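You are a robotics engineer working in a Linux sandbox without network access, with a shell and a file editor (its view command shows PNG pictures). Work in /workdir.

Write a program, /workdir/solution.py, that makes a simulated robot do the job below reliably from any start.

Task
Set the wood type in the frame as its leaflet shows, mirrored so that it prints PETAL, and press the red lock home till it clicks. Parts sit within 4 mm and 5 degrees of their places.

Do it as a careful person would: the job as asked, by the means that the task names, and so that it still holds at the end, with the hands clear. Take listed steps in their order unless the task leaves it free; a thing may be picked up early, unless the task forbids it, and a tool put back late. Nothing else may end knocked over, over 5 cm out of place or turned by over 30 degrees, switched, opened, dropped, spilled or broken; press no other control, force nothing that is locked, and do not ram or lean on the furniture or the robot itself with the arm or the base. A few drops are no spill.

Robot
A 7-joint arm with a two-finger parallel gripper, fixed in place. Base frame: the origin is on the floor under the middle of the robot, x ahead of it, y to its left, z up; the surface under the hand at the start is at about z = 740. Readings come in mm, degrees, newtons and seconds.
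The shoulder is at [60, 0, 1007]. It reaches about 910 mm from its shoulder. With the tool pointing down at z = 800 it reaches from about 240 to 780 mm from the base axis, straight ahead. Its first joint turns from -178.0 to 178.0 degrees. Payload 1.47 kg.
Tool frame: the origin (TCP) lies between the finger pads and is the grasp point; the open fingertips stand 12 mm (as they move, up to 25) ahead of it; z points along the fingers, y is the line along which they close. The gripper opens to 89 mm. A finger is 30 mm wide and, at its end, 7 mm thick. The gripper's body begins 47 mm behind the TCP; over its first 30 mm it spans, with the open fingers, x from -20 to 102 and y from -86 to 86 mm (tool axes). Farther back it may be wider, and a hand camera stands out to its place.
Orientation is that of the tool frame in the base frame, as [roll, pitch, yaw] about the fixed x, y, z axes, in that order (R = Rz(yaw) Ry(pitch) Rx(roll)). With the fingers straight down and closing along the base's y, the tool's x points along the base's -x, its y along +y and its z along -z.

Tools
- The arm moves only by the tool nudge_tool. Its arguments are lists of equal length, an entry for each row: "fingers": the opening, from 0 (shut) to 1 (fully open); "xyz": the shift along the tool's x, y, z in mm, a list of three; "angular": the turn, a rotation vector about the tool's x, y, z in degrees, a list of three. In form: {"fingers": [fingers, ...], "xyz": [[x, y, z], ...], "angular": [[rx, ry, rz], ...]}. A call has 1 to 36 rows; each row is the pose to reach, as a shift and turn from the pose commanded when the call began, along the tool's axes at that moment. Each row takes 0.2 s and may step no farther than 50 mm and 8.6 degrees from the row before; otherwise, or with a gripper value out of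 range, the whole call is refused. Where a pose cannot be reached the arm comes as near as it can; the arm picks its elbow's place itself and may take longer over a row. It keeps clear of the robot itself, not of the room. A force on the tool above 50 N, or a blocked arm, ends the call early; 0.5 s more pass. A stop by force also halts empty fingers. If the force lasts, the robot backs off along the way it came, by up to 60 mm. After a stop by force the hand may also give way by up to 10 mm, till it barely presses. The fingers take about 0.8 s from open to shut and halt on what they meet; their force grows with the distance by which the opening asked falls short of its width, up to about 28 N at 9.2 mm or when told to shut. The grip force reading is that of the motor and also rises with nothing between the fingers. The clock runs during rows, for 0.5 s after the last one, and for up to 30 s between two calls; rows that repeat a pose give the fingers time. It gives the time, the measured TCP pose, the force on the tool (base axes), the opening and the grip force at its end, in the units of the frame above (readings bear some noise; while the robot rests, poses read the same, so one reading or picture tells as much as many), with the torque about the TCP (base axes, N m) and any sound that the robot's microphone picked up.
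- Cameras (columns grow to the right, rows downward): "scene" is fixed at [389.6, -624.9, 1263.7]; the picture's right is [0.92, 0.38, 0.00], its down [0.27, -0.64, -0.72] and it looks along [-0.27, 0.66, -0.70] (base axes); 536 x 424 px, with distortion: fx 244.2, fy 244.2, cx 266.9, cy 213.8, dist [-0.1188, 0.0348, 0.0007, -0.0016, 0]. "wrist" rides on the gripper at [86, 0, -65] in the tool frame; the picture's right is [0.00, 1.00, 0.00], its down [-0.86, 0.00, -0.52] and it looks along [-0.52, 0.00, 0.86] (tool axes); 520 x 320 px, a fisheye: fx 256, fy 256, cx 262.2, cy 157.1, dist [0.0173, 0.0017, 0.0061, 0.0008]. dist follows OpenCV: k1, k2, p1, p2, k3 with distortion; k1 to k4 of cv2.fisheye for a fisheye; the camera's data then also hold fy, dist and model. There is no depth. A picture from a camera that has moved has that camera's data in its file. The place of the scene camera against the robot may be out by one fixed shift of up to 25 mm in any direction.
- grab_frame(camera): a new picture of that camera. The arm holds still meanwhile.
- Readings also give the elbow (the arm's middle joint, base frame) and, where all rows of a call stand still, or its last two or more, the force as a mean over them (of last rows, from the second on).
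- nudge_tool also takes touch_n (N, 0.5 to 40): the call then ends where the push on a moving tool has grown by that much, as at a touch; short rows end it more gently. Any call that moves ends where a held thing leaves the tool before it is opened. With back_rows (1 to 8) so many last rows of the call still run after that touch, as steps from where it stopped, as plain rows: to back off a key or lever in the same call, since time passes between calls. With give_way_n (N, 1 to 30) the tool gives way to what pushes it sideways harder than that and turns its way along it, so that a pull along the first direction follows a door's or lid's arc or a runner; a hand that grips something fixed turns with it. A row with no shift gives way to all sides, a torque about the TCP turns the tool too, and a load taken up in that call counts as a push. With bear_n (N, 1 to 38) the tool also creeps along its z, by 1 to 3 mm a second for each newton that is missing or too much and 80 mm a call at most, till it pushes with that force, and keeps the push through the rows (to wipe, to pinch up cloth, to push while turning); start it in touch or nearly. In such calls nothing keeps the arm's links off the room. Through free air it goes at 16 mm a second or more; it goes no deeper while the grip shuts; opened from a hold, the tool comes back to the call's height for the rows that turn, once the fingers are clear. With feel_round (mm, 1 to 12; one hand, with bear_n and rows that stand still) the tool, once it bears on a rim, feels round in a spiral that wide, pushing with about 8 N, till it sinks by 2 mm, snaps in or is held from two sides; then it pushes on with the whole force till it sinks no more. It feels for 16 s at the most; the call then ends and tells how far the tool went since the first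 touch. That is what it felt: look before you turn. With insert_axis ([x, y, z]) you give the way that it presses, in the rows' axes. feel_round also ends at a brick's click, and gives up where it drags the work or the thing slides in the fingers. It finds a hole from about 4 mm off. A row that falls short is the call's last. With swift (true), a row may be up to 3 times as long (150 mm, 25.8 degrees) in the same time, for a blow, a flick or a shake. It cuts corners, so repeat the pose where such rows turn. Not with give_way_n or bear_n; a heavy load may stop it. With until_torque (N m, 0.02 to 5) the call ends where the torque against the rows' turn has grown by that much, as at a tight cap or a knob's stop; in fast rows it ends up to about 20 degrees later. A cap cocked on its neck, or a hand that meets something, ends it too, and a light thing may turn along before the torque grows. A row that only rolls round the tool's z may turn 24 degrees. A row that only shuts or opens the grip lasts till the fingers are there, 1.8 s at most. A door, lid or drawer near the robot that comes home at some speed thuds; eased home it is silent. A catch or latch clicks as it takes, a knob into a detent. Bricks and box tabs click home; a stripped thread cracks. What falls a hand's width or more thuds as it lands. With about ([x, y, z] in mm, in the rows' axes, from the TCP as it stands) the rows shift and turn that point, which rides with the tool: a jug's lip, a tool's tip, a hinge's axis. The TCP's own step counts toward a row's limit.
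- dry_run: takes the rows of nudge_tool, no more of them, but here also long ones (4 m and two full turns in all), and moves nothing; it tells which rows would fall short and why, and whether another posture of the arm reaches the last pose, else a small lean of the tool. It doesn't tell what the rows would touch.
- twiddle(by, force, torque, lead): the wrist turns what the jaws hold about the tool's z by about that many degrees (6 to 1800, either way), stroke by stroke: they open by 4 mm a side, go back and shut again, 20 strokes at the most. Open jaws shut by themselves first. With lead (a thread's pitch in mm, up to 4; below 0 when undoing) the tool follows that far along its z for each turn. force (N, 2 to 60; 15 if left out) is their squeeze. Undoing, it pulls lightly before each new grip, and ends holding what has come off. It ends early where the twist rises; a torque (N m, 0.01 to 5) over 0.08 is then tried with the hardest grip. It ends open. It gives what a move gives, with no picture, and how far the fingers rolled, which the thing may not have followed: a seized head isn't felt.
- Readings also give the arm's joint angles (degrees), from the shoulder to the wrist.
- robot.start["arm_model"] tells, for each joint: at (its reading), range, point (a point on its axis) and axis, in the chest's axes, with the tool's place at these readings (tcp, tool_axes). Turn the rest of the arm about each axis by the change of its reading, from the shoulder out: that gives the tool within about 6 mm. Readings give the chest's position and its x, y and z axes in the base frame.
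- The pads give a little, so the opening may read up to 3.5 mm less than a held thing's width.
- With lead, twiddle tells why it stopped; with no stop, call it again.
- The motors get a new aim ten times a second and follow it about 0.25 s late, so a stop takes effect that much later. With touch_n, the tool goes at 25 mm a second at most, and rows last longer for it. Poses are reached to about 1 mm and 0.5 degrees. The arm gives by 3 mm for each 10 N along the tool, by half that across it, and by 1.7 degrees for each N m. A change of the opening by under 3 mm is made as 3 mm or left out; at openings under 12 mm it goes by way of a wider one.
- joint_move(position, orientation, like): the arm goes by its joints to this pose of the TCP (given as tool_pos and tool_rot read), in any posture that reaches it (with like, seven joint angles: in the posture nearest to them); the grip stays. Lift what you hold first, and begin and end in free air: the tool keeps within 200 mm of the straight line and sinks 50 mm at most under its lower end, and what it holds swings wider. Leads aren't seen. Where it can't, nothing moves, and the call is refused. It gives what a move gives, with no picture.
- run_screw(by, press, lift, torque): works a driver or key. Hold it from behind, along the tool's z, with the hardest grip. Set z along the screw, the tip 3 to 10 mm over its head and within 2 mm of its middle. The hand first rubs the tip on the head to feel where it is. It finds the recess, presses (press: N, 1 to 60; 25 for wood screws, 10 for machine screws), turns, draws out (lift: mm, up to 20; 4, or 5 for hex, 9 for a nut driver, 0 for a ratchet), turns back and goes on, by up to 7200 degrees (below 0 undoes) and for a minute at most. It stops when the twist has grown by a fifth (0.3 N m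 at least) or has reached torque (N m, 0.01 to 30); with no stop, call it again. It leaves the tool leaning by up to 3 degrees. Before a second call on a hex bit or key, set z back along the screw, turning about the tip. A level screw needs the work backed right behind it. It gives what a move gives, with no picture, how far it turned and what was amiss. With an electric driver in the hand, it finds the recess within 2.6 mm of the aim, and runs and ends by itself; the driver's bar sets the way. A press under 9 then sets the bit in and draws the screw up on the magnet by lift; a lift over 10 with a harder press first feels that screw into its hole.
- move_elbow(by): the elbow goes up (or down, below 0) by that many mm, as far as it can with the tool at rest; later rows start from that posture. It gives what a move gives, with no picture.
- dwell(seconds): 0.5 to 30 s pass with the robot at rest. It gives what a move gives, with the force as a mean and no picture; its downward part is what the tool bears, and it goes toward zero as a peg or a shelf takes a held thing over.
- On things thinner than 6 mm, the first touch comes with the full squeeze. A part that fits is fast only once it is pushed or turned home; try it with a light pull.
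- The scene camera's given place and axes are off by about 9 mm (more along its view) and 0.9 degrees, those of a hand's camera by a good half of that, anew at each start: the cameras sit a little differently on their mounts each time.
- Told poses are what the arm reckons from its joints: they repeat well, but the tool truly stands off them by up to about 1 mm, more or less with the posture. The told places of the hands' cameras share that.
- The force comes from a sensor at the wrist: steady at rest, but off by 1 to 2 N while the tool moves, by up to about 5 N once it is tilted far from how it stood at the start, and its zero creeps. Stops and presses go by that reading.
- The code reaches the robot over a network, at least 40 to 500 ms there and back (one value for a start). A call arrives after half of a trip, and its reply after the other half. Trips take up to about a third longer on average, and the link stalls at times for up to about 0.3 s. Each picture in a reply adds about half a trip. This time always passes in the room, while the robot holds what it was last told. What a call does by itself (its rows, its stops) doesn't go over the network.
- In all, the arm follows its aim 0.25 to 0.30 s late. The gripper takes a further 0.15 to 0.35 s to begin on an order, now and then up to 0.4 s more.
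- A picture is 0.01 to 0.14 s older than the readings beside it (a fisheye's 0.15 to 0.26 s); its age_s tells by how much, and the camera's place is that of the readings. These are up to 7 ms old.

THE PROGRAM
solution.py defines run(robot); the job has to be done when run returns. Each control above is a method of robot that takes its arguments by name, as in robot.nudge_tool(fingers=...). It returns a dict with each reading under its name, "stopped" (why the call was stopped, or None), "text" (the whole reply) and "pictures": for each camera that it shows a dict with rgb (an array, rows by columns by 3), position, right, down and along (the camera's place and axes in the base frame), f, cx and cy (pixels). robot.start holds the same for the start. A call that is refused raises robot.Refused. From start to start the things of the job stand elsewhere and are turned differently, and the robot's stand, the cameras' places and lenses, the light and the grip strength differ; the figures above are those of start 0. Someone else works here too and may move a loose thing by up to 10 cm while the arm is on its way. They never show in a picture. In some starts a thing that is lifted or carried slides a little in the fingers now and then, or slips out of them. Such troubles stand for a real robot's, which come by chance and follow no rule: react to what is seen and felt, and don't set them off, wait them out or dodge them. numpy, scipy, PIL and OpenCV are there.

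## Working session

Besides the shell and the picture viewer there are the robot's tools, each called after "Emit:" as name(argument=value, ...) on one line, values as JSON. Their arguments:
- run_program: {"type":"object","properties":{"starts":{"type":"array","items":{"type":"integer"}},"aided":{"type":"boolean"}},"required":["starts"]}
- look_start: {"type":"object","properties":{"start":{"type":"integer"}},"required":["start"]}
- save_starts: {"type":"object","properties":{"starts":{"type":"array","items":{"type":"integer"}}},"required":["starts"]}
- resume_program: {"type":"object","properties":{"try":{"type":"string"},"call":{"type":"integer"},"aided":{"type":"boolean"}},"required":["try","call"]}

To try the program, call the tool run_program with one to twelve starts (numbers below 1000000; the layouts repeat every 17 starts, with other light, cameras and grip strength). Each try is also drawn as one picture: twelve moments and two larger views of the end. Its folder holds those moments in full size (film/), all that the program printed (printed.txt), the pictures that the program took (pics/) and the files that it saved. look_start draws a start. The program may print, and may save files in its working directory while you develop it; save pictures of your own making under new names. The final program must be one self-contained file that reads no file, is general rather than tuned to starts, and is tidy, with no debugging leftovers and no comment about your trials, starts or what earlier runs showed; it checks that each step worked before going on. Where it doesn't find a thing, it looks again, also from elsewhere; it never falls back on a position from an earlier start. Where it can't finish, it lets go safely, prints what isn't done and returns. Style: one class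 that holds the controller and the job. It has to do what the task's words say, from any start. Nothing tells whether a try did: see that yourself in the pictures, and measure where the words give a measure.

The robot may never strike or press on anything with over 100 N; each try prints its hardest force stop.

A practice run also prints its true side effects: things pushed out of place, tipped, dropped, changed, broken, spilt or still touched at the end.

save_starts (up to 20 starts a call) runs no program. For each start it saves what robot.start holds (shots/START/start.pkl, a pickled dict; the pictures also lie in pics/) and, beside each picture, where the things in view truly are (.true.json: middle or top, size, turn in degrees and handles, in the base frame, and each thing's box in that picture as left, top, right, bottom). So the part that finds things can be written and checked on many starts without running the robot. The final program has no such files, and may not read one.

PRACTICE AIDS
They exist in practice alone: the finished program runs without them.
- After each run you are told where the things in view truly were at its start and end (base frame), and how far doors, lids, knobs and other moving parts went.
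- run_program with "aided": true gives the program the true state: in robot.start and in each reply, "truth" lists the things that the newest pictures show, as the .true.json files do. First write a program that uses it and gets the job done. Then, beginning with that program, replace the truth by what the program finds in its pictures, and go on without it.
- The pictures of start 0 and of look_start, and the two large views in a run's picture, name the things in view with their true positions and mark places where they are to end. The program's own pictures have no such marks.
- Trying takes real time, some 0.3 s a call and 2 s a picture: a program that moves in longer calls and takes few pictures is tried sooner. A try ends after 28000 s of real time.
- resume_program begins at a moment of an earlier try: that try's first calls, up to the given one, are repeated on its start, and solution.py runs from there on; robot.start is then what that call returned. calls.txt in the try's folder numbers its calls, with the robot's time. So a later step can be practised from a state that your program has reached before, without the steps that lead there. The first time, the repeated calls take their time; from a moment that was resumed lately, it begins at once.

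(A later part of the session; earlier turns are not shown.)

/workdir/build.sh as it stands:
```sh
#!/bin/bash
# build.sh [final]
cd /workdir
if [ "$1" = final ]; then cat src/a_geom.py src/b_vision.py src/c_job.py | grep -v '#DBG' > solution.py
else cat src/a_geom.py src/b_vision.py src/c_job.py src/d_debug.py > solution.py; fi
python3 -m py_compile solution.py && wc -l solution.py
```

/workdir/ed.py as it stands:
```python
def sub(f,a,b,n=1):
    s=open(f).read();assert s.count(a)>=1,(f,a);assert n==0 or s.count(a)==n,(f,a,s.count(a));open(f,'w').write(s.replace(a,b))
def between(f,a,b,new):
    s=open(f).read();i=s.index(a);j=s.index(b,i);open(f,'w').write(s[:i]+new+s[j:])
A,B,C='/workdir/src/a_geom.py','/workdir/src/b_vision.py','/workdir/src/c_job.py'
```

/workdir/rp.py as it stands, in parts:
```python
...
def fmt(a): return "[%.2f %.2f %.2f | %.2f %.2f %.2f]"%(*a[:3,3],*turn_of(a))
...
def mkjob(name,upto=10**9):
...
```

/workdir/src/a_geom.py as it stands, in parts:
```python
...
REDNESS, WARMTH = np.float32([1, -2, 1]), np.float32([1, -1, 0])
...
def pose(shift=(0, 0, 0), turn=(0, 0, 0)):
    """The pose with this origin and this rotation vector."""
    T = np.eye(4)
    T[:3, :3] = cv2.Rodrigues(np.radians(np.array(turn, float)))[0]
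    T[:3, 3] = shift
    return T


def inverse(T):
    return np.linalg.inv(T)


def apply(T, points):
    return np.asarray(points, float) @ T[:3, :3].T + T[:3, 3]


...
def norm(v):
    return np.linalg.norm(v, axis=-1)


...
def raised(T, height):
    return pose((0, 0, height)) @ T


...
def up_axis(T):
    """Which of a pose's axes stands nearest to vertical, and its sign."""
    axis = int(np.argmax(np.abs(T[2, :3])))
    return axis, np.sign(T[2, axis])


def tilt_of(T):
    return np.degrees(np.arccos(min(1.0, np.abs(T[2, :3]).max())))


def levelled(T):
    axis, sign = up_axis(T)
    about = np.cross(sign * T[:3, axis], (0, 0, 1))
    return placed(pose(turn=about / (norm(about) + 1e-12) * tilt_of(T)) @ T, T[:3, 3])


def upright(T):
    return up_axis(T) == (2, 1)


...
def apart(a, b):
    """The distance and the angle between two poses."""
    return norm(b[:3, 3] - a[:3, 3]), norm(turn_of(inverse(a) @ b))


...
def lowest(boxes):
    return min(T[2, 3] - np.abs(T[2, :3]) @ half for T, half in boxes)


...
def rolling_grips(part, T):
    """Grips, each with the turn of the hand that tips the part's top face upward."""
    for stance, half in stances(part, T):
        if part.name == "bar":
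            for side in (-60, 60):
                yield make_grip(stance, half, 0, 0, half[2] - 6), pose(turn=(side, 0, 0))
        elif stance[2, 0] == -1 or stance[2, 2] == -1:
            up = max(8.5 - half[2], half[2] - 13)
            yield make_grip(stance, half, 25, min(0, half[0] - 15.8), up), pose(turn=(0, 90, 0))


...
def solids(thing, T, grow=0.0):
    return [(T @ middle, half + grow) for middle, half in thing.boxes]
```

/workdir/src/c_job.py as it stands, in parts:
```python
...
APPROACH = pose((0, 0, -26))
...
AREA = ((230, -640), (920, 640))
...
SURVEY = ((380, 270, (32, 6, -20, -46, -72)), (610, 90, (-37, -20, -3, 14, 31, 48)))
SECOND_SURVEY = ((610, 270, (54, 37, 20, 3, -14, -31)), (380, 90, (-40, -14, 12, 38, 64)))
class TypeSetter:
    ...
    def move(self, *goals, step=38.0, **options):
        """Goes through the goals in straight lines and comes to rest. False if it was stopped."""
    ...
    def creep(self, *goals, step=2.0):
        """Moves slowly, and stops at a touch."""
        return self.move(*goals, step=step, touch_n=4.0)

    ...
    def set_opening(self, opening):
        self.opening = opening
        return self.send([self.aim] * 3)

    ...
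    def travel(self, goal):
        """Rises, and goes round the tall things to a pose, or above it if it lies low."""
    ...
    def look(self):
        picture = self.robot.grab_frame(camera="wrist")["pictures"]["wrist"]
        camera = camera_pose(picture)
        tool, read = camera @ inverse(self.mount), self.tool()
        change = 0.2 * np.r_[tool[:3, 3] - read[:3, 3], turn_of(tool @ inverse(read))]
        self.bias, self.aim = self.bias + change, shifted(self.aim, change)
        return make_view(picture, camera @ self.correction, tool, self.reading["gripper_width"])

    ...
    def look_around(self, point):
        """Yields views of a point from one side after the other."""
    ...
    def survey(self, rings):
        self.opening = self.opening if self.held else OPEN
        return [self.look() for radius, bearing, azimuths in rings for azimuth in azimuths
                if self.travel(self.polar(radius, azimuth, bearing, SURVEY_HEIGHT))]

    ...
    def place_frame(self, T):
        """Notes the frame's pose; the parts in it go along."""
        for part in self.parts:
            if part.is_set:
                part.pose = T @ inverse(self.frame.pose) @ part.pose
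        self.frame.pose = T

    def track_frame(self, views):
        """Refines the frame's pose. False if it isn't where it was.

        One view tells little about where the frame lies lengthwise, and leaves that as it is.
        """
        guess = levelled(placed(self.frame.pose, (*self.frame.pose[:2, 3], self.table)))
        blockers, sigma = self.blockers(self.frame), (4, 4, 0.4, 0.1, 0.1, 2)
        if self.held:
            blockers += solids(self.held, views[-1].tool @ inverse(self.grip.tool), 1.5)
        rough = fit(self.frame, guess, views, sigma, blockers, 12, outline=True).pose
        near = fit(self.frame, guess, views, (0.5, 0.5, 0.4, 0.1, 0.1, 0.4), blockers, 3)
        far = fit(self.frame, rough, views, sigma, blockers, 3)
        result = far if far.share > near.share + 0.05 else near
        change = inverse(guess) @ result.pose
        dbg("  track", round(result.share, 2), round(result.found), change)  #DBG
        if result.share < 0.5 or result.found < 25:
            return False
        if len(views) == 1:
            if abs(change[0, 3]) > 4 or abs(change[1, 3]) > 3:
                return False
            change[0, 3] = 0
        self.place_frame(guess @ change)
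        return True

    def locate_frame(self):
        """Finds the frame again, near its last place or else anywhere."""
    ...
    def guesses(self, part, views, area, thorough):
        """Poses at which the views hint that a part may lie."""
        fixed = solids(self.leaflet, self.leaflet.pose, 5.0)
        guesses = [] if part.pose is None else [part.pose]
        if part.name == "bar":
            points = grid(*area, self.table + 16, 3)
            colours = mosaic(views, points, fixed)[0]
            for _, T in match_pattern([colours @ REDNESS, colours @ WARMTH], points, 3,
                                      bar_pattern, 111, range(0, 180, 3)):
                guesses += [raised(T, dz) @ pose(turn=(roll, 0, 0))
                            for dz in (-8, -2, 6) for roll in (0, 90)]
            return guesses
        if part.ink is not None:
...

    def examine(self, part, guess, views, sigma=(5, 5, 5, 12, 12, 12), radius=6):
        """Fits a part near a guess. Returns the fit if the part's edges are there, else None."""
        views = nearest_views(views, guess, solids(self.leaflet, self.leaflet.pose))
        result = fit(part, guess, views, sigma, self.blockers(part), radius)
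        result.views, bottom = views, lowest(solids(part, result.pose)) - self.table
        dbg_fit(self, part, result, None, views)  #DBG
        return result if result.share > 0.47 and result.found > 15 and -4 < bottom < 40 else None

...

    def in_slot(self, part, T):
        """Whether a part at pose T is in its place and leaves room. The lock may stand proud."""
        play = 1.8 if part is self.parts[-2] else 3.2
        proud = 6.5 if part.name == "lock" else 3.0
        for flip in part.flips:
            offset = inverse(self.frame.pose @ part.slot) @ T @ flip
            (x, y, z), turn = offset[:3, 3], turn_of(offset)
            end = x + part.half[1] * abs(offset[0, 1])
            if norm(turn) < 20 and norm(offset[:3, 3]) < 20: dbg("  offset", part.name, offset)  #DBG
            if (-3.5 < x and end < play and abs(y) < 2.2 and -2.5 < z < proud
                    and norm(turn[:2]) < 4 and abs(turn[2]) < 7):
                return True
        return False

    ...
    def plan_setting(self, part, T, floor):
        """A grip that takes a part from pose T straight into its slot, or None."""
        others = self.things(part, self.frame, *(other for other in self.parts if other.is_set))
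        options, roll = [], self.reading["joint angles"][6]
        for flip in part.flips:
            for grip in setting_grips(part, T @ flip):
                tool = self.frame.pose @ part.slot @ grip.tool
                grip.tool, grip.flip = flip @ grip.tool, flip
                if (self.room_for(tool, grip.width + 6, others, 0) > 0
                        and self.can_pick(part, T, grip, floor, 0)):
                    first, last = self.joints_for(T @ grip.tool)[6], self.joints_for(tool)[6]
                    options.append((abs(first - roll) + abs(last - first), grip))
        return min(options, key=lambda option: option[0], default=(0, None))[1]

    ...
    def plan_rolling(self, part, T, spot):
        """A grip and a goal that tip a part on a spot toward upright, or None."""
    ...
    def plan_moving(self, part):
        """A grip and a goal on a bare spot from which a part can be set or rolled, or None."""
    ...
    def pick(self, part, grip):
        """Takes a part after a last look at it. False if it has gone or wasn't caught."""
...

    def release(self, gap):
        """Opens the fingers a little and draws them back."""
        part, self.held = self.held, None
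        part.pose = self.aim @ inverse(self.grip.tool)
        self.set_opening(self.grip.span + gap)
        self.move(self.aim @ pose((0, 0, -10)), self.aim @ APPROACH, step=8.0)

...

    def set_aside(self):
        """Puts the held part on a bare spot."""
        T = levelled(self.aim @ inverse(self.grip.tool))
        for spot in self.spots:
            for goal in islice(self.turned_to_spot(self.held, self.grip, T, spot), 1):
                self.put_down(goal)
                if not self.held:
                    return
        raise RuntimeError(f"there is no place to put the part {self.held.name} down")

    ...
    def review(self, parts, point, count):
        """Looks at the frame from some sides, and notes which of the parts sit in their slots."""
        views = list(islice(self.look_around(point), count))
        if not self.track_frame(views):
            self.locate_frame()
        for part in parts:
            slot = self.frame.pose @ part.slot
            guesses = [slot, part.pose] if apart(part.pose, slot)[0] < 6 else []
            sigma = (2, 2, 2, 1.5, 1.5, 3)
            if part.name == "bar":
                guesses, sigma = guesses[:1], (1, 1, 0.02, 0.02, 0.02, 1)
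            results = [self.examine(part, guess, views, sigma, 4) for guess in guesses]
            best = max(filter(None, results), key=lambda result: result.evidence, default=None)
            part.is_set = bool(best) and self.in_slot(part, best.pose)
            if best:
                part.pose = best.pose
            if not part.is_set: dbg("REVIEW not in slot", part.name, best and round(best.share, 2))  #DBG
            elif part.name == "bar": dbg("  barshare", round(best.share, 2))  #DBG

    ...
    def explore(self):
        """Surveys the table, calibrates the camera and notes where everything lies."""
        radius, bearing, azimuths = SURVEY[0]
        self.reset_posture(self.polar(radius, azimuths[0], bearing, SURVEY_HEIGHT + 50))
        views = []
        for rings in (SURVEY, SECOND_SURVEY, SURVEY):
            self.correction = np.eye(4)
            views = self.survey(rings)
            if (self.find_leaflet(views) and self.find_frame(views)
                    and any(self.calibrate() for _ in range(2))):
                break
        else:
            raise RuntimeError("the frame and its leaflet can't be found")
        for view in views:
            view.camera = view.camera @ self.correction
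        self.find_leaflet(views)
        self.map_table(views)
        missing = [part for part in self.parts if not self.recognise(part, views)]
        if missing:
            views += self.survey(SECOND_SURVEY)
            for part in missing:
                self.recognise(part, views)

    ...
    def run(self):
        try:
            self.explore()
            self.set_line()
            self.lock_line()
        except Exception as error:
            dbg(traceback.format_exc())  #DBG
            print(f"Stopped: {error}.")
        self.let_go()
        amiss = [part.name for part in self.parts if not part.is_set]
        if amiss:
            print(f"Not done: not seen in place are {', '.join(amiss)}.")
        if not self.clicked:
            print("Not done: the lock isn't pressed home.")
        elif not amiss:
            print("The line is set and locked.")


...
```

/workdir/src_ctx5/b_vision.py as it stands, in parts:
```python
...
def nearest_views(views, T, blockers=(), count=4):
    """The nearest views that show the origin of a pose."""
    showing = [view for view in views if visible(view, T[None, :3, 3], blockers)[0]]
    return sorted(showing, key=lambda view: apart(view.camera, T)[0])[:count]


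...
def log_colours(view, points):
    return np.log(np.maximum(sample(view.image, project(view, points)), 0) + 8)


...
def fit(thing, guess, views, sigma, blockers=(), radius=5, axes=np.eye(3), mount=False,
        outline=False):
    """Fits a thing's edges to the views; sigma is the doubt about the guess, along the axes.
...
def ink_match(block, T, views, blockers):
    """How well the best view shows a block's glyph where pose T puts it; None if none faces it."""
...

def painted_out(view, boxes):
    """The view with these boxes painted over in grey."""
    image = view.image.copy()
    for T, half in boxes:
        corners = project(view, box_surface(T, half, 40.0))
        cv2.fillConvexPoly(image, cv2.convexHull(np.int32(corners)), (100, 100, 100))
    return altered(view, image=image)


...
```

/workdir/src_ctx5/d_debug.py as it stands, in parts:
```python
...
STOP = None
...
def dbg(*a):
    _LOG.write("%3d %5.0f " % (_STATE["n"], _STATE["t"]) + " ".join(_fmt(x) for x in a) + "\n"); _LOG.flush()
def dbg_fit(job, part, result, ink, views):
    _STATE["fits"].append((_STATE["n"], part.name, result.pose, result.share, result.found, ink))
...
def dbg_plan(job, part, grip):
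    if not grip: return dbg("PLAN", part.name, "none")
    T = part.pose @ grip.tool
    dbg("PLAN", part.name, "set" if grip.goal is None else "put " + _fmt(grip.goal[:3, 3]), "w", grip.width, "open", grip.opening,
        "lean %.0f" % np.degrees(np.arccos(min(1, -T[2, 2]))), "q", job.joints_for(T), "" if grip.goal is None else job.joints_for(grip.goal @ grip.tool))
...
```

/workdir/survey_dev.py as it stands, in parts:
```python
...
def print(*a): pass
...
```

```bash
cd /workdir && awk '($1>=90 && $1<=140) || ($1>=255 && $1<=335)' runs/017_start48/log.txt | grep -v -E 'elbow|grip ' | cut -c1-135; echo; awk '$1>=210 && $1<=232' runs/017_start49/log.txt | cut -c1-120
```

```text
 90   203   track 0.81 632 [0.4 -0.1 0.0 | -0.1 0.1 0.0]
 90   203   offset bar [-0.2 -0.4 0.0 | 0.0 -0.0 -0.0]
 90   203   barshare 0.91
 90   203   offset fern [-0.2 0.4 -0.0 | -0.4 -0.3 -0.1]
 94   211 seen L 2 0.69 141 [508.0 102.9 750.7 | 5.2 -9.7 70.3] up 2+1 tilt 10.4
 94   211 PLAN L none
 98   248 seen T 2 0.94 258 [509.0 105.7 751.6 | 1.1 0.5 -109.7] up 2+1 tilt 1.0
 98   248 PLAN T put [450.   10.  751.7] w 34.0 open 48.0 lean 30 q [   8.    14.7    0.   135.7   62.9   29.8 -118.2] [  -4.3    4.8  
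101   265   refine [0.5 0.1 0.1 | 0.0 0.1 -0.5]
113   294 not seen L 2 False
117   304 seen L 4 0.62 37 [632.4 -84.8 757.8 | -123.1 46.5 -113.4] up 0+1 tilt 26.7
121   316 not seen L 2 False
125   326 seen L 4 0.63 51 [557.5 131.2 777.5 | -114.0 70.6 93.9] up 0-1 tilt 25.3
129   337 not seen L 2 False
133   347 seen L 4 0.79 50 [423.1 353.6 775.7 | -56.2 165.0 -41.0] up 2-1 tilt 26.5
137   358 seen L 2 0.95 252 [406.2 418.1 751.5 | -0.7 -0.5 152.6] up 2+1 tilt 0.6
255   620   down 0.3 [4.6 0.3 0.3] [0.2, -0.2, -0.7]
256   622   slid [-0.2  0.2  0.4] [0.0, -1.2, -0.8]
262   634   track 0.82 469 [-0.2 0.1 -0.1 | 0.1 -0.0 0.0]
262   634   offset E [0.0 0.7 0.3 | 0.1 0.3 0.1]
262   634   offset P [0.6 0.4 0.3 | 0.2 0.1 0.1]
266   643 seen tulip 2 0.93 327 [599.7 271.1 757.6 | -0.7 -0.4 133.9] up 2+1 tilt 0.6
266   643 PLAN tulip set w 34.0 open 48.0 lean 0 q [27.  37.7  0.  94.4 -0.  47.9 73.1] 
269   650   refine [-0.1 0.1 0.1 | -0.1 -0.1 0.0]
277   667   held 0.86 138 [0.7 0.1 -0.1 | 0.1 0.5 0.0]
277   667   track 0.94 90 [0.0 0.0 0.4 | 0.0 0.0 0.0]
279   671   held 0.76 106 [-0.1 -0.0 -0.1 | 0.0 0.7 0.1]
279   671   track 1.0 60 [0.0 0.2 0.7 | 0.0 0.0 -0.0]
280   675   down 0.3 [4.5 0.2 0.3] [0.3, -0.2, -0.6]
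281   678   slid [-0.2  0.2  0.4] [-0.3, -2.8, -0.1]
287   690   track 0.81 394 [-0.3 -0.1 -0.0 | 0.1 0.1 -0.0]
287   690   offset P [1.8 -0.2 0.4 | 0.3 -0.6 -2.6]
287   690   offset tulip [2.0 0.4 0.3 | -0.2 0.5 -2.4]
287   690 REVIEW not in slot tulip 0.95
291   697 seen tulip 2 0.92 242 [588.8 -43.1 762.0 | 1.4 1.4 -98.3] up 2+1 tilt 1.7
303   722   track 0.78 748 [-0.0 -0.0 -0.1 | 0.2 0.1 -0.1]
303   722   offset tulip [1.9 0.5 0.3 | -0.2 0.3 -2.6]
303   722 REVIEW not in slot tulip 0.92
303   722 PLAN tulip set w 34.0 open 48.0 lean 0 q [ -5.2  25.4   0.  114.2   0.6  40.4  92.5] 
306   728   refine [0.2 -0.1 0.3 | 0.0 0.1 -0.1]
311   737   held 0.89 143 [-0.1 -0.2 0.0 | 0.1 -1.0 -0.1]
311   737   track 0.91 231 [-0.0 -0.1 0.1 | 0.0 -0.1 0.0]
313   741   held 0.93 149 [-0.1 0.0 -0.1 | 0.1 -0.3 0.0]
313   741   track 0.74 148 [0.1 -0.2 0.3 | 0.1 -0.0 0.2]
314   745   down 0.3 [4.5 0.3 0.3] [0.1, -0.2, -0.3]
315   747   slid [-0.2  0.2  0.3] [0.1, -1.9, -0.6]
321   760   track 0.72 337 [0.1 0.1 0.0 | 0.1 -0.0 -0.1]
321   760   offset P [0.2 -0.6 0.3 | -0.0 1.0 0.2]
321   760   offset tulip [0.3 0.4 0.2 | -0.0 0.2 -0.2]
333   786   track 0.79 792 [0.3 0.1 -0.4 | 0.0 0.1 0.1]
333   786   offset bar [0.2 -0.1 0.0 | 0.0 -0.0 -0.1]
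333   786   barshare 0.94
333   786   offset fern [-0.7 0.5 0.3 | -0.0 0.7 -0.0]
333   786   offset L [-0.2 -0.2 0.5 | 0.2 -0.9 0.1]
333   786   offset A [-0.3 0.3 0.6 | -0.5 -0.1 -0.3]
333   786   offset T [-0.5 0.2 0.5 | -0.2 0.8 -0.4]
333   786   offset E [-0.2 -0.5 0.4 | 0.1 0.3 -0.3]
333   786   offset P [0.5 -0.6 0.4 | 0.3 -1.0 0.2]
333   786   offset tulip [0.1 0.2 0.4 | -0.1 0.3 -0.2]

212   519   held 0.87 140 [-0.9 0.0 0.1 | -0.0 -0.9 0.3]
212   519   track 0.69 164 [-0.0 -0.1 -0.1 | 0.0 -0.1 -0.1]
214   523   held 0.92 147 [-0.0 0.0 -0.1 | -0.0 -0.5 0.0]
214   523   track 0.47 86 [-0.2 0.1 0.4 | 0.0 -0.1 0.1]
218   531   track 0.69 422 [0.7 0.4 -0.0 | -0.1 0.1 -0.0]
222   539   track 0.69 288 [-0.7 -0.5 0.2 | -0.1 0.1 0.1]
222   539   offset P [1.0 -0.0 0.5 | -0.4 -1.8 0.3]
225   548   stop stopped in row 8: the force on the tool chang 0.9 0.4 [-0.2, 0.1, 0.6] 34.0
231   560 seen tulip 2 0.89 269 [425.3 -135.2 751.5 | 0.5 -1.0 115.6] up 2+1 tilt 1.0
231   560 PLAN tulip set w 34.0 open 48.0 lean 0 q [-20.    5.6   0.  146.2  -0.   28.2  44.4] 
```

```bash
cd /workdir && python3 - <<'E'
from ed import *
sub(A,'''            for side in (-60, 60):
''','''            for side in (-37, 37):
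''')
sub(B,'''def painted_out(view, boxes):''','''def slid_to_end(bar, T, view):
    """The held bar's pose T, moved lengthwise to where its brown ends; None if that isn't seen."""
    eye, shifts = apply(inverse(T), view.camera[:3, 3]), np.arange(-36, 36, 0.2)
    side = np.sign(eye[0])
    x, y = np.meshgrid(side * bar.half[0] + shifts, np.arange(-4, 5))
    z = np.where(side * (eye[0] - x) > 0, -1, 1) * bar.half[2]
    warmth = (log_colours(view, apply(T, np.dstack([x, y, z]))) @ WARMTH).mean(0)
    steps = side * np.convolve(warmth, np.sign(np.arange(-12, 13)) / 12, "valid")
    return T @ pose((shifts[12 + steps.argmax()], 0, 0)) if steps.max() > 0.1 else None


def painted_out(view, boxes):''')
sub(C,'''        if result.share < 0.5 or result.found < 25:''','''        if result.share < (0.42 if result is near else 0.5) or result.found < 25:''')
sub(C,'''        fixed = solids(self.leaflet, self.leaflet.pose, 5.0)
        guesses = [] if part.pose is None else [part.pose]
''','''        fixed, guesses = solids(self.leaflet, self.leaflet.pose, 5.0), []
''')
sub(C,'"""Poses at which the views hint that a part may lie."""','"""Poses at which the views hint that a part may lie, the likeliest first."""')
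between(C,'    def examine(self, part, guess','    def in_slot(','''    def rivals(self, part, T):
        """The other parts that are thought to lie where pose T puts this one."""
        return [other for other in self.parts
                if other is not part and other.pose is not None and apart(other.pose, T)[0] < 14]

    def examine(self, part, guess, views, sigma=(5, 5, 5, 12, 12, 12), radius=6):
        """Fits a part near a guess. Returns the fit if the part's edges are there, else None."""
        views = nearest_views(views, guess, solids(self.leaflet, self.leaflet.pose))
        blockers = self.blockers(part, *self.rivals(part, guess))
        result = fit(part, guess, views, sigma, blockers, radius)
        result.views, result.blockers = views, blockers
        bottom = lowest(solids(part, result.pose)) - self.table
        dbg_fit(self, part, result, None, views)  #DBG
        return result if result.share > 0.47 and result.found > 15 and -4 < bottom < 40 else None

    def is_genuine(self, part, result):
        """Whether a fit shows this very part: a block must bear its glyph, if that shows."""
        for other in self.rivals(part, result.pose):
            rival = self.examine(other, other.pose, result.views)
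            if rival and rival.share > result.share:
                return False
        if part.ink is None:
            return True
        match = ink_match(part, result.pose, result.views, result.blockers)
        if match is None:
            return (result.share > 0.6 and result.found > 25 * len(result.views)
                    and not upright(result.pose))
        return result.found > 30 and match > (0.8 if upright(result.pose) else 0.6)

    def best_fit(self, part, guesses, views):
        results = [self.examine(part, guess, views) for guess in guesses if guess is not None]
        return max((result for result in results if result and self.is_genuine(part, result)),
                   key=lambda result: result.evidence, default=None)

    def recognise(self, part, views, area=AREA, thorough=False):
        """Seeks a part in the views and notes its pose. False if they don't show it."""
        best = self.best_fit(part, [part.pose, *self.guesses(part, views, area, thorough)], views)
        if best and part.name == "bar":
            along = [best.pose @ pose((shift, 0, 0)) for shift in range(-36, 37, 4)]
            best = self.best_fit(part, along, views) or best
        if best is None:
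            dbg("not seen", part.name, len(views), thorough)  #DBG
            return False
        T = max((best.pose @ flip for flip in part.flips), key=lambda T: round(T[2, 2]))
        part.pose = levelled(T) if tilt_of(T) < 3 else T
        if part.spot is not None and norm((T[:3, 3] - part.spot)[:2]) > 25:
            part.spot = None
        dbg("seen", part.name, len(views), round(best.share, 2), round(best.found), T, "up", "%d%+d" % up_axis(T), "tilt", round(tilt_of(T), 1))  #DBG
        return True

    def seek_near(self, part, hint):
        """Looks for a part round a hint, and follows it if it shows elsewhere. True once found."""
        for _ in range(3):
            middle = hint[:3, 3]
            area, looks = (middle[:2] - 220, middle[:2] + 220), self.look_around(middle)
            views = list(islice(looks, 2))
            if not (views and self.recognise(part, views, area) and upright(part.pose)):
                views += looks
                if not (views and self.recognise(part, views, area, thorough=True)):
                    return False
            if norm((part.pose[:3, 3] - middle)[:2]) < 45:
                return True
            hint = part.pose
        return False

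    def locate(self, part):
        """Finds a part from close by, surveying the table again if it isn't at its last place."""
        if part.pose is not None and self.seek_near(part, part.pose):
            return
        for rings in (SECOND_SURVEY, SURVEY) * 2:
            part.pose, views = None, self.survey(rings)
            if self.recognise(part, views) or self.recognise(part, views, thorough=True):
                hints = [part.pose]
            else:
                hints = self.guesses(part, views, AREA, thorough=True)[:1]
            if any(self.seek_near(part, hint) for hint in hints):
                return
        raise RuntimeError(f"the part {part.name} can't be found")

''')
sub(C,'''        proud = 6.5 if part.name == "lock" else 3.0
''','''        back, proud = (1.5, 6.5) if part.name == "lock" else (3.5, 3.0)
''')
sub(C,'if (-3.5 < x and end < play','if (-back < x and end < play')
sub(C,'''                grip.tool, grip.flip = flip @ grip.tool, flip
''','''                grip.tool, grip.slot = flip @ grip.tool, part.slot @ inverse(flip)
''')
between(C,'    def release(self, gap):','    def set_aside(','''    def release(self, gap, drag=0.0):
        """Opens the fingers a little, drags them level toward the wrist, and draws them back."""
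        part, self.held = self.held, None
        part.pose = self.aim @ inverse(self.grip.tool)
        self.set_opening(self.grip.span + gap)
        if drag:
            way = np.r_[self.aim[:2, 2], 0]
            self.creep(pose(-drag * way / norm(way)) @ self.aim, step=1.0)
        self.move(self.aim @ pose((0, 0, -10)), self.aim @ APPROACH, step=8.0)

    def put_down(self, goal):
        """Sets the held part down on the table; if on an edge, the fingers tip it over that."""
        part, tool, on_edge = self.held, goal @ self.grip.tool, tilt_of(goal) > 20
        if self.travel(tool) and self.creep(raised(tool, 10), step=5.0):
            self.creep(raised(tool, -1.2 if on_edge else 0), step=1.5)
        if self.held and self.aim[2, 3] < tool[2, 3] + 20:
            self.release(*((3.2, 8.0) if on_edge else (5.0, 0.0)))
            part.spot = np.r_[goal[:2, 3], self.table]

    def measure_held(self):
        """Measures the frame and the held part in one picture. False if either is amiss."""
        part, grip, view = self.held, self.grip, self.look()
        guess, result = view.tool @ inverse(grip.tool), None
        pitch = min(1.5, 30 / part.half[0])
        if part.name == "bar":
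            guess = slid_to_end(part, guess, view)
            dbg("  end", guess is not None and inverse(view.tool @ inverse(grip.tool)) @ guess)  #DBG
            if guess is None:
                return False
        for doubt in (0.8, 2.0, 4.0):
            wider = fit(part, guess, [view], (doubt, 0.5, doubt / 2, 0.5, pitch * doubt, 0.7),
                        self.blockers(), max(3, 3 * doubt), view.tool[:3, :3])
            if result is None or wider.share > result.share + 0.06:
                result = wider
        dbg("  held", round(result.share, 2), round(result.found), inverse(guess) @ result.pose)  #DBG
        dbg_fit(self, part, result, None, [view])  #DBG
        if result.share < 0.4:
            return False
        grip.tool = inverse(result.pose) @ view.tool
        if self.track_frame([view]):
            return True
        self.locate_frame()
        return False

    def over_slot(self, x, y, z):
        """The tool's pose that puts the held part at this offset from its slot."""
        return self.frame.pose @ pose((x, y, z)) @ self.grip.slot @ self.grip.tool

    def slot_offset(self):
        return self.frame.pose[:3, :3].T @ (self.aim - self.over_slot(0, 0, 0))[:3, 3]

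    def lower_and_slide(self, start, end):
        """Lowers the held part where it has room, and slides it along the floor into its slot."""
        self.creep(self.over_slot(*start, 11), self.over_slot(*start, 0.3), step=1.0)
        height = self.slot_offset()[2]
        dbg("  down", round(height, 1), self.slot_offset(), self.reading["contact_force"])  #DBG
        if not self.held or height > 2.7:
            return False
        self.creep(self.over_slot(*end, 0.3 if height < 0.8 else height + 0.3), step=0.8)
        dbg("  slid", self.slot_offset(), self.reading["contact_force"])  #DBG
        return True

    def lower_lock(self, y):
        """Feels for the last block, goes down beside it into the channel, and on to the seat."""
        self.creep(self.over_slot(2, y, 11), self.over_slot(-2.8, y, 11), step=0.6)
        x = self.slot_offset()[0] + 0.9
        dbg("  felt", self.slot_offset(), self.reading["contact_force"])  #DBG
        self.move(self.over_slot(x, y, 11))
        if not self.creep(self.over_slot(x, y, 5), step=1.0):
            return False
        self.creep(self.over_slot(max(x, 0), y, 5), step=0.6)
        self.creep(self.over_slot(self.slot_offset()[0] - 0.2, y, 0.3), step=1.0)
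        dbg("  down", round(self.slot_offset()[2], 1), self.slot_offset(), self.reading["contact_force"])  #DBG
        return self.slot_offset()[2] < 4.7

    def insert(self, part):
        """Sets the held part into the frame; if it doesn't go down, tries a little to the side."""
        x, y = {"bar": (0, -5), "lock": (2, -2)}.get(part.name, (4.5, -2))
        for shift in (0, 0.7, -0.7):
            if not (self.held and self.travel(self.over_slot(x, y, 0)) and self.measure_held()
                    and self.creep(self.over_slot(x, y, 30), self.over_slot(x, y, 11), step=3.0)
                    and self.measure_held()):
                continue
            if part.name == "bar":
                down = self.lower_and_slide((shift, y), (shift, 0))
            elif part.name == "lock":
                down = self.lower_lock(shift + 0.2)
            else:
                down = self.lower_and_slide((x, shift + 0.2), (-0.3, shift + 0.2))
            if down and self.held:
                self.release(6)

''')
sub(C,'''            self.explore()
''','''            self.explore()
            dbg_test(self)  #DBG
''')
open('/workdir/src/d_debug.py','a').write('''def dbg_test(job):
    if not TEST_ROLL: return
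    bar = job.parts[0]
    for _ in range(6):
        job.locate(bar)
        if not upright(bar.pose): break
        g = job.plan_moving(bar) if bar.spot is None else job.plan_rolling(bar, bar.pose, bar.spot)
        dbg_plan(job, bar, g)
        if job.pick(bar, g): job.put_down(g.goal)
    dbg("TEST bar on side")
TEST_ROLL = True
''')
E
./build.sh; cat > t10.py <<'E'
from rp import *
for name in('017_start47','017_start51'):
    job=mkjob(name,46);bar=job.P['bar'];m=bar.pose[:3,3]
    t=time.time();job.recognise(bar,job.V(48,50),(m[:2]-220,m[:2]+220));print(name,fmt(bar.pose),round(time.time()-t))
job=mkjob('017_start48',90);L=job.P['L'];m=L.pose[:3,3];print(fmt(L.pose),fmt(job.P['T'].pose))
print(job.recognise(L,job.V(92,94),(m[:2]-220,m[:2]+220)),fmt(L.pose))
T=job.P['T'];print(job.recognise(T,job.V(92,94),(m[:2]-220,m[:2]+220)),fmt(T.pose))
E
python3 t10.py; grep -E "seen (L|T) " runs/017_start48/log.txt | head -4
```

```text
1749 solution.py
017_start47 [609.22 -244.58 753.42 | -0.00 -0.00 90.32] 2
017_start51 [610.63 -295.27 753.65 | -0.00 -0.00 90.23] 1
[507.70 102.40 751.50 | 3.40 -5.50 69.70] [508.70 105.70 751.50 | 0.20 0.20 -110.40]
False [507.70 102.40 751.50 | 3.40 -5.50 69.70]
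True [508.80 105.83 751.49 | 0.00 0.00 -109.86]
 46    87 seen L 11 0.64 295 [507.7 102.4 751.5 | 3.4 -5.5 69.7] up 2+1 tilt 6.1
 46    87 seen T 11 0.95 381 [508.7 105.7 751.5 | 0.2 0.2 -110.4] up 2+1 tilt 0.3
 94   211 seen L 2 0.69 141 [508.0 102.9 750.7 | 5.2 -9.7 70.3] up 2+1 tilt 10.4
 98   248 seen T 2 0.94 258 [509.0 105.7 751.6 | 1.1 0.5 -109.7] up 2+1 tilt 1.0
```

```bash
cd /workdir && python3 - <<'E'
from ed import *
sub(C,'''        part.pose = levelled(T) if tilt_of(T) < 3 else T
''','''        part.pose = levelled(T) if tilt_of(T) < 3 else T
        for other in self.rivals(part, T):
            other.pose, other.is_set = None, False
''')
sub(C,'''        missing = [part for part in self.parts if not self.recognise(part, views)]
''','''        for part in self.parts:
            self.recognise(part, views)
        missing = [part for part in self.parts if part.pose is None]
''')
sub(C,'''            guesses = [slot, part.pose] if apart(part.pose, slot)[0] < 6 else []
''','''            near = part.pose is not None and apart(part.pose, slot)[0] < 6
            guesses = [slot, part.pose] if near else []
''')
E
./build.sh
```

```text
1754 solution.py
```

Emit:
run_program(starts=[64,68,67,56])

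```text
start 64: the program ran to its end; ended at 1052 s after 438 calls; force stops 0; side effects: none; picture: runs/018_start64/film.png
truly, at the start (base frame, mm): type frame middle [602.0, 17.0, 749.0], turned -85.0 degrees; fern ornament block middle [515.0, -203.0, 758.0], turned 89.0 degrees; letter l block middle [355.0, 173.0, 752.0], turned 113.0 degrees; letter a block middle [608.0, 343.0, 758.0], turned -93.0 degrees; letter t block middle [420.0, 387.0, 752.0], turned 34.0 degrees; letter e block middle [501.0, -157.0, 758.0], turned -121.0 degrees; letter p block middle [519.0, 299.0, 758.0], turned 105.0 degrees; tulip ornament block middle [573.0, 235.0, 758.0], turned 72.0 degrees; spacing bar middle [610.0, -245.0, 754.0], turned -90.0 degrees; red spring lock middle [547.0, -418.0, 749.0], turned 26.0 degrees; type lock board middle [565.0, -245.0, 744.0], turned -90.0 degrees
truly, at the end (base frame, mm): type frame middle [602.0, 17.0, 749.0], turned -85.0 degrees; fern ornament block middle [589.0, 95.0, 762.0], turned -85.0 degrees; letter l block middle [590.0, 71.0, 762.0], turned -85.0 degrees; letter a block middle [593.0, 48.0, 762.0], turned -85.0 degrees; letter t block middle [595.0, 23.0, 762.0], turned -85.0 degrees; letter e block middle [596.0, 0.0, 762.0], turned -85.0 degrees; letter p block middle [598.0, -21.0, 762.0], turned -85.0 degrees; tulip ornament block middle [600.0, -44.0, 762.0], turned -85.0 degrees; spacing bar middle [620.0, 18.0, 758.0], turned -85.0 degrees; red spring lock middle [602.0, -69.0, 761.0], turned 95.0 degrees; type setting leaflet middle [807.0, 63.0, 873.0], turned -95.0 degrees; type lock board middle [565.0, -245.0, 744.0], turned -90.0 degrees; type block board middle [565.0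, 275.0, 744.0], turned -90.0 degrees
The line is set and locked.

start 68: the program ran to its end; ended at 973 s after 415 calls; force stops 0; side effects: none; picture: runs/018_start68/film.png
truly, at the start (base frame, mm): type frame middle [545.0, -35.0, 749.0], turned -88.0 degrees; fern ornament block middle [520.0, -295.0, 758.0], turned -90.0 degrees; letter l block middle [415.0, -111.0, 752.0], turned 21.0 degrees; letter a block middle [596.0, 303.0, 758.0], turned -45.0 degrees; letter t block middle [533.0, 161.0, 758.0], turned 137.0 degrees; letter e block middle [654.0, -89.0, 752.0], turned 59.0 degrees; letter p block middle [529.0, 240.0, 758.0], turned -89.0 degrees; tulip ornament block middle [614.0, 207.0, 758.0], turned -89.0 degrees; spacing bar middle [610.0, -295.0, 754.0], turned -90.0 degrees; red spring lock middle [417.0, -251.0, 749.0], turned -81.0 degrees; type block board middle [573.0, 241.0, 744.0], turned -89.0 degrees; type setting leaflet middle [800.0, -19.0, 873.0], turned -87.0 degrees
truly, at the end (base frame, mm): type frame middle [545.0, -35.0, 749.0], turned -88.0 degrees; fern ornament block middle [536.0, 45.0, 762.0], turned -88.0 degrees; letter l block middle [537.0, 20.0, 762.0], turned -88.0 degrees; letter a block middle [537.0, -3.0, 762.0], turned -88.0 degrees; letter t block middle [538.0, -28.0, 762.0], turned -88.0 degrees; letter e block middle [539.0, -51.0, 762.0], turned -88.0 degrees; letter p block middle [540.0, -72.0, 762.0], turned -88.0 degrees; tulip ornament block middle [541.0, -96.0, 762.0], turned -88.0 degrees; spacing bar middle [563.0, -34.0, 758.0], turned -88.0 degrees; red spring lock middle [542.0, -120.0, 761.0], turned 93.0 degrees; type setting leaflet middle [800.0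, -19.0, 873.0], turned -87.0 degrees; type lock board middle [565.0, -295.0, 744.0], turned -90.0 degrees; type block board middle [573.0, 241.0, 744.0], turned -89.0 degrees
The line is set and locked.

start 67: the program ran to its end; ended at 1307 s after 522 calls; force stops 0; side effects: none; picture: runs/018_start67/film.png
truly, at the start (base frame, mm): type frame middle [527.0, -107.0, 749.0], turned 35.0 degrees; fern ornament block middle [521.0, -365.0, 758.0], turned -143.0 degrees; letter l block middle [557.0, 117.0, 758.0], turned 38.0 degrees; letter a block middle [576.0, 267.0, 758.0], turned -90.0 degrees; letter t block middle [403.0, 55.0, 752.0], turned 118.0 degrees; letter e block middle [549.0, 29.0, 752.0], turned -92.0 degrees; letter p block middle [521.0, 194.0, 758.0], turned -76.0 degrees; tulip ornament block middle [605.0, 140.0, 758.0], turned -90.0 degrees; spacing bar middle [610.0, -345.0, 754.0], turned -90.0 degrees; red spring lock middle [426.0, -317.0, 749.0], turned -18.0 degrees; type block board middle [565.0, 175.0, 744.0], turned -90.0 degrees
truly, at the end (base frame, mm): type frame middle [527.0, -107.0, 749.0], turned 35.0 degrees; fern ornament block middle [466.0, -158.0, 762.0], turned 35.0 degrees; letter l block middle [486.0, -144.0, 762.0], turned 35.0 degrees; letter a block middle [505.0, -131.0, 762.0], turned 35.0 degrees; letter t block middle [526.0, -116.0, 762.0], turned 35.0 degrees; letter e block middle [544.0, -103.0, 762.0], turned 35.0 degrees; letter p block middle [561.0, -91.0, 762.0], turned 35.0 degrees; tulip ornament block middle [581.0, -78.0, 762.0], turned 35.0 degrees; spacing bar middle [517.0, -93.0, 758.0], turned -145.0 degrees; red spring lock middle [601.0,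 -64.0, 761.0], turned 35.0 degrees; type setting leaflet middle [799.0, -120.0, 873.0], turned -84.0 degrees; type lock board middle [565.0, -345.0, 744.0], turned -90.0 degrees; type block board middle [565.0, 175.0, 744.0], turned -90.0 degrees
The line is set and locked.

start 56: the program ran to its end; ended at 1483 s after 592 calls; force stops 0; side effects: none; picture: runs/018_start56/film.png
truly, at the start (base frame, mm): type frame middle [558.0, -33.0, 749.0], turned 128.0 degrees; fern ornament block middle [516.0, -270.0, 758.0], turned 84.0 degrees; letter l block middle [643.0, 143.0, 758.0], turned -23.0 degrees; letter a block middle [548.0, 279.0, 758.0], turned 167.0 degrees; letter t block middle [471.0, 401.0, 752.0], turned -19.0 degrees; letter e block middle [488.0, -214.0, 758.0], turned -19.0 degrees; letter p block middle [520.0, 225.0, 758.0], turned -90.0 degrees; tulip ornament block middle [605.0, 190.0, 758.0], turned -90.0 degrees; spacing bar middle [610.0, -295.0, 754.0], turned -90.0 degrees; red spring lock middle [505.0, -480.0, 749.0], turned -24.0 degrees; type block board middle [565.0, 225.0, 744.0], turned -90.0 degrees
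truly, at the end (base frame, mm): type frame middle [558.0, -33.0, 749.0], turned 128.0 degrees; fern ornament block middle [613.0, -91.0, 762.0], turned 128.0 degrees; letter l block middle [597.0, -72.0, 762.0], turned 128.0 degrees; letter a block middle [584.0, -53.0, 762.0], turned 128.0 degrees; letter t block middle [568.0, -34.0, 762.0], turned 128.0 degrees; letter e block middle [554.0, -16.0, 762.0], turned 128.0 degrees; letter p block middle [541.0, 1.0, 762.0], turned 128.0 degrees; tulip ornament block middle [526.0, 19.0, 762.0], turned 128.0 degrees; spacing bar middle [544.0, -44.0, 758.0], turned 128.0 degrees; red spring lock middle [511.0, 39.0, 761.0], turned -52.0 degrees; type setting leaflet middle [812.0, 15.0, 873.0], turned -91.0 degrees; type block board middle [565.0, 225.0, 744.0], turned -90.0 degrees; type lock board middle [565.0, -295.0, 744.0], turned -90.0 degrees
The line is set and locked.
```

```bash
cd /workdir && sed -i 's/^TEST_ROLL = True/TEST_ROLL = False/' src/d_debug.py; cat > sm2.sh <<'E'
#!/bin/bash
python3 sm.py "$@" | grep -v -E '^[0-9]+ [A-Za-z]+:set dn0\.[2-5]\[[-0-9. ]*\] $' | sed 's/STOP@[0-9]*:short[^ ]* press2 None//; s/ None press/,/g' | cut -c1-210
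E
chmod +x sm2.sh; ./sm2.sh 018; for d in runs/018*; do echo "$(basename $d): $(grep -E 'seen bar (2|4)|TEST|  end' $d/log.txt | awk '{ if($3=="TEST") printf "TEST "; else if ($3=="end") printf "end%s ", $4; else printf "%s ", $(NF-2)}') | $(grep 'offset lock' $d/log.txt | awk '{print $5,$6,$7}' | tr '\n' ' ')"; done
```

```text
== 018_start56 The line is set and locked.
STOP@37:short/4.2 STOP@44:f/2.8 calib 0.79 unseen:bar@46 unseen:A@46 
73 bar:put 
88 bar:put 
117 bar:put STOP@127:f/2.6 
139 bar:put STOP@148:f/0.7 
160 bar:put 
181 bar:put lean15 STOP@188:f/0.7 
198 bar:put lean15 
218 bar:put 
234 bar:set STOP@245:f/5.1 dn5.4[0.8 -5.1 5.4] STOP@250:f/3.3 dn3.6[0.9 -5.  3.6] STOP@255:f/4.8 dn5.0[0.1 -5.  5. ] STOP@262:f/4.8 
268 bar:set STOP@279:f/4.2 dn4.4[-0.5 -5.  4.4] STOP@284:f/3.3 dn3.6[0.8 -5.5 3.6] dn0.6[-0.8 -4.9 0.6] 
300 fern:set dn0.4[4.4 0.1 0.4] STOP@312:f/2.7 
346 A:set dn0.5[4.4 0.3 0.5] A(1.7,-0.3,0.2) 
368 T:set STOP@377:f/12.5 dn0.3[4.7 0.9 0.3] 
393 E:set held@401 0.81[3.1 0.1 -0.1 | -0.3 -1.9 -0.8] dn0.3[4.5 0.2 0.3] 
437 tulip:set held@445 0.81[-2.3 0.1 -2.7 | 0.2 -0.2 -0.5] dn0.3[4.5 0.2 0.3] tulip(1.6,-0.4,0.2) tulip(1.7,-0.6,0.5) REVIEW@464 not in slot tulip 0.9 tulip(1.8,-0.5,0.2) REVIEW@477 not in slot tulip 0.94 
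515 lock:put 
536 lock:put lean25 refine@539[-0.2 0.1 -1.7 | 0.2 0.1 -0.1] 
552 lock:set track@560 0.76[-0.4 1.9 0.2 | -0.0 -0.0 -0.0] STOP@567:f/0.9 dn1.2[-0.1 0.1 1.2] STOP@576:f/1.7 press14,22,30,38 snap  track@591 0.79[0.4 -1.6 -0.2 | 0.0 0.1 -0.0] 
END 592 calls 1483 s
== 018_start64 The line is set and locked.
STOP@44:f/5.8 calib 0.9 
50 bar:put refine@53[-3.9 -0.2 0.0 | 0.0 -0.0 -0.1] STOP@57:left/246.5 LOST@57 bar [ 597.8 -185.9 818.3] 
65 bar:put refine@68[-4.2 -0.4 0.1 | -0.0 -0.0 -0.1] 
80 bar:put 
108 bar:put route@115 room -inf 
127 bar:put 
144 bar:set STOP@151:left/111.1 LOST@151 bar [503.8 27.6 822.8] ['stopped REVIEW@155 not in slot bar None 
364 lock:put 
384 lock:put lean25 
400 lock:set dn0.4[-0.3 0.1 0.4] STOP@424:f/1.5 press14,22 snap  
END 438 calls 1052 s
== 018_start67 The line is set and locked.
STOP@41:f/5.8 calib 0.88 
47 bar:put 
65 bar:put STOP@72:left/0.7 LOST@72 bar [438. 396.2 820.1] ['stopped 
80 bar:put STOP@88:left/0.6 LOST@88 bar [434.7 379.8 786.2] ['stopped 
92 bar:put 
107 bar:put 
142 bar:put 
159 bar:set STOP@173:f/2.4 dn2.6[0.5 -5.3 2.6] 
184 fern:set STOP@191:left/137.5 LOST@191 fern [ 519.9 -305.2 829.4] REVIEW@195 not in slot fern None 
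316 P:set STOP@323:left/169.9 LOST@323 P [560.2 83.2 829.3] ['stopped REVIEW@327 not in slot P None 
388 lock:put STOP@394:left/0.2 LOST@394 lock [ 426.7 -314.6 786.6] 
403 lock:put 
427 lock:put lean25 refine@431[0.1 -0.4 1.7 | -0.2 0.2 0.0] 
443 lock:set STOP@450:left/72.0 LOST@450 lock [610.7 13.6 830.1] ['stopped REVIEW@457 not in slot lock None 
469 lock:put STOP@476:left/56.3 LOST@476 lock [472.9 338.4 823.5] ['stopped 
480 lock:set STOP@495:f/1.1 dn1.3[0.2 -0.2 1.3] lock(0.5,-0.5,1.8) STOP@505:f/0.8 press14,22 snap  
END 522 calls 1306 s
== 018_start68 The line is set and locked.
STOP@41:f/5.5 calib 0.85 
47 bar:put 
65 bar:put 
93 bar:put 
110 bar:set lean3 refine@113[0.4 1.4 -0.2 | 0.1 0.0 -1.9] held@118 0.92[0.9 0.2 -1.6 | 0.3 -3.1 0.0] dn0.3[0. -5.  0.3] 
198 T:set dn0.4[4.5 0.1 0.4] STOP@213:f/3.7 T(3.9,0.1,0.2) REVIEW@219 not in slot T 0.95 T(4.1,0.3,0.2) REVIEW@231 not in slot T 0.95 
231 T:set lean1 dn0.3[4.5 0.2 0.3] 
335 lock:put 
358 lock:put lean25 
374 lock:set dn0.5[-0.3 0.2 0.5] STOP@398:f/2.0 press14,22,30 snap  
END 415 calls 973 s
018_start56: 2+1 2+1 2+1 1+1 1+1 TEST 1+1 1+1 1+1 1+1 1+1 1+1 1+1 1+1 1+1 1+1 1+1 1+1 2+1 end[2.4 end[-0.4 end[-0.4 end[-0.4 end[-0.4 end[-0.2 2+1 end[-1.8 end[0.4 end[0.6 end[0.4 end[0.6 end[0.4  | [-0.2 -0.1 1.4 [0.3 -0.2 0.5 
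018_start64: 2+1 2+1 2+1 2+1 1+1 1+1 TEST 1+1 1+1 1+1 1+1 2+1 2+1 2+1 end[0.4 end[-0.4  | [0.5 -0.2 1.4 [0.3 -0.5 0.5 
018_start67: 2+1 2+1 2+1 2+1 2+1 2+1 1+1 1+1 TEST 1+1 1+1 2+1 end[0.4 end[0.6  | [0.5 -0.5 1.8 [0.3 -0.3 0.2 
018_start68: 2+1 2+1 1+1 1+1 TEST 1+1 1+1 2+1 end[-6.8 end[-0.4  | [0.5 -0.0 1.5 [0.4 -0.4 0.4 
```

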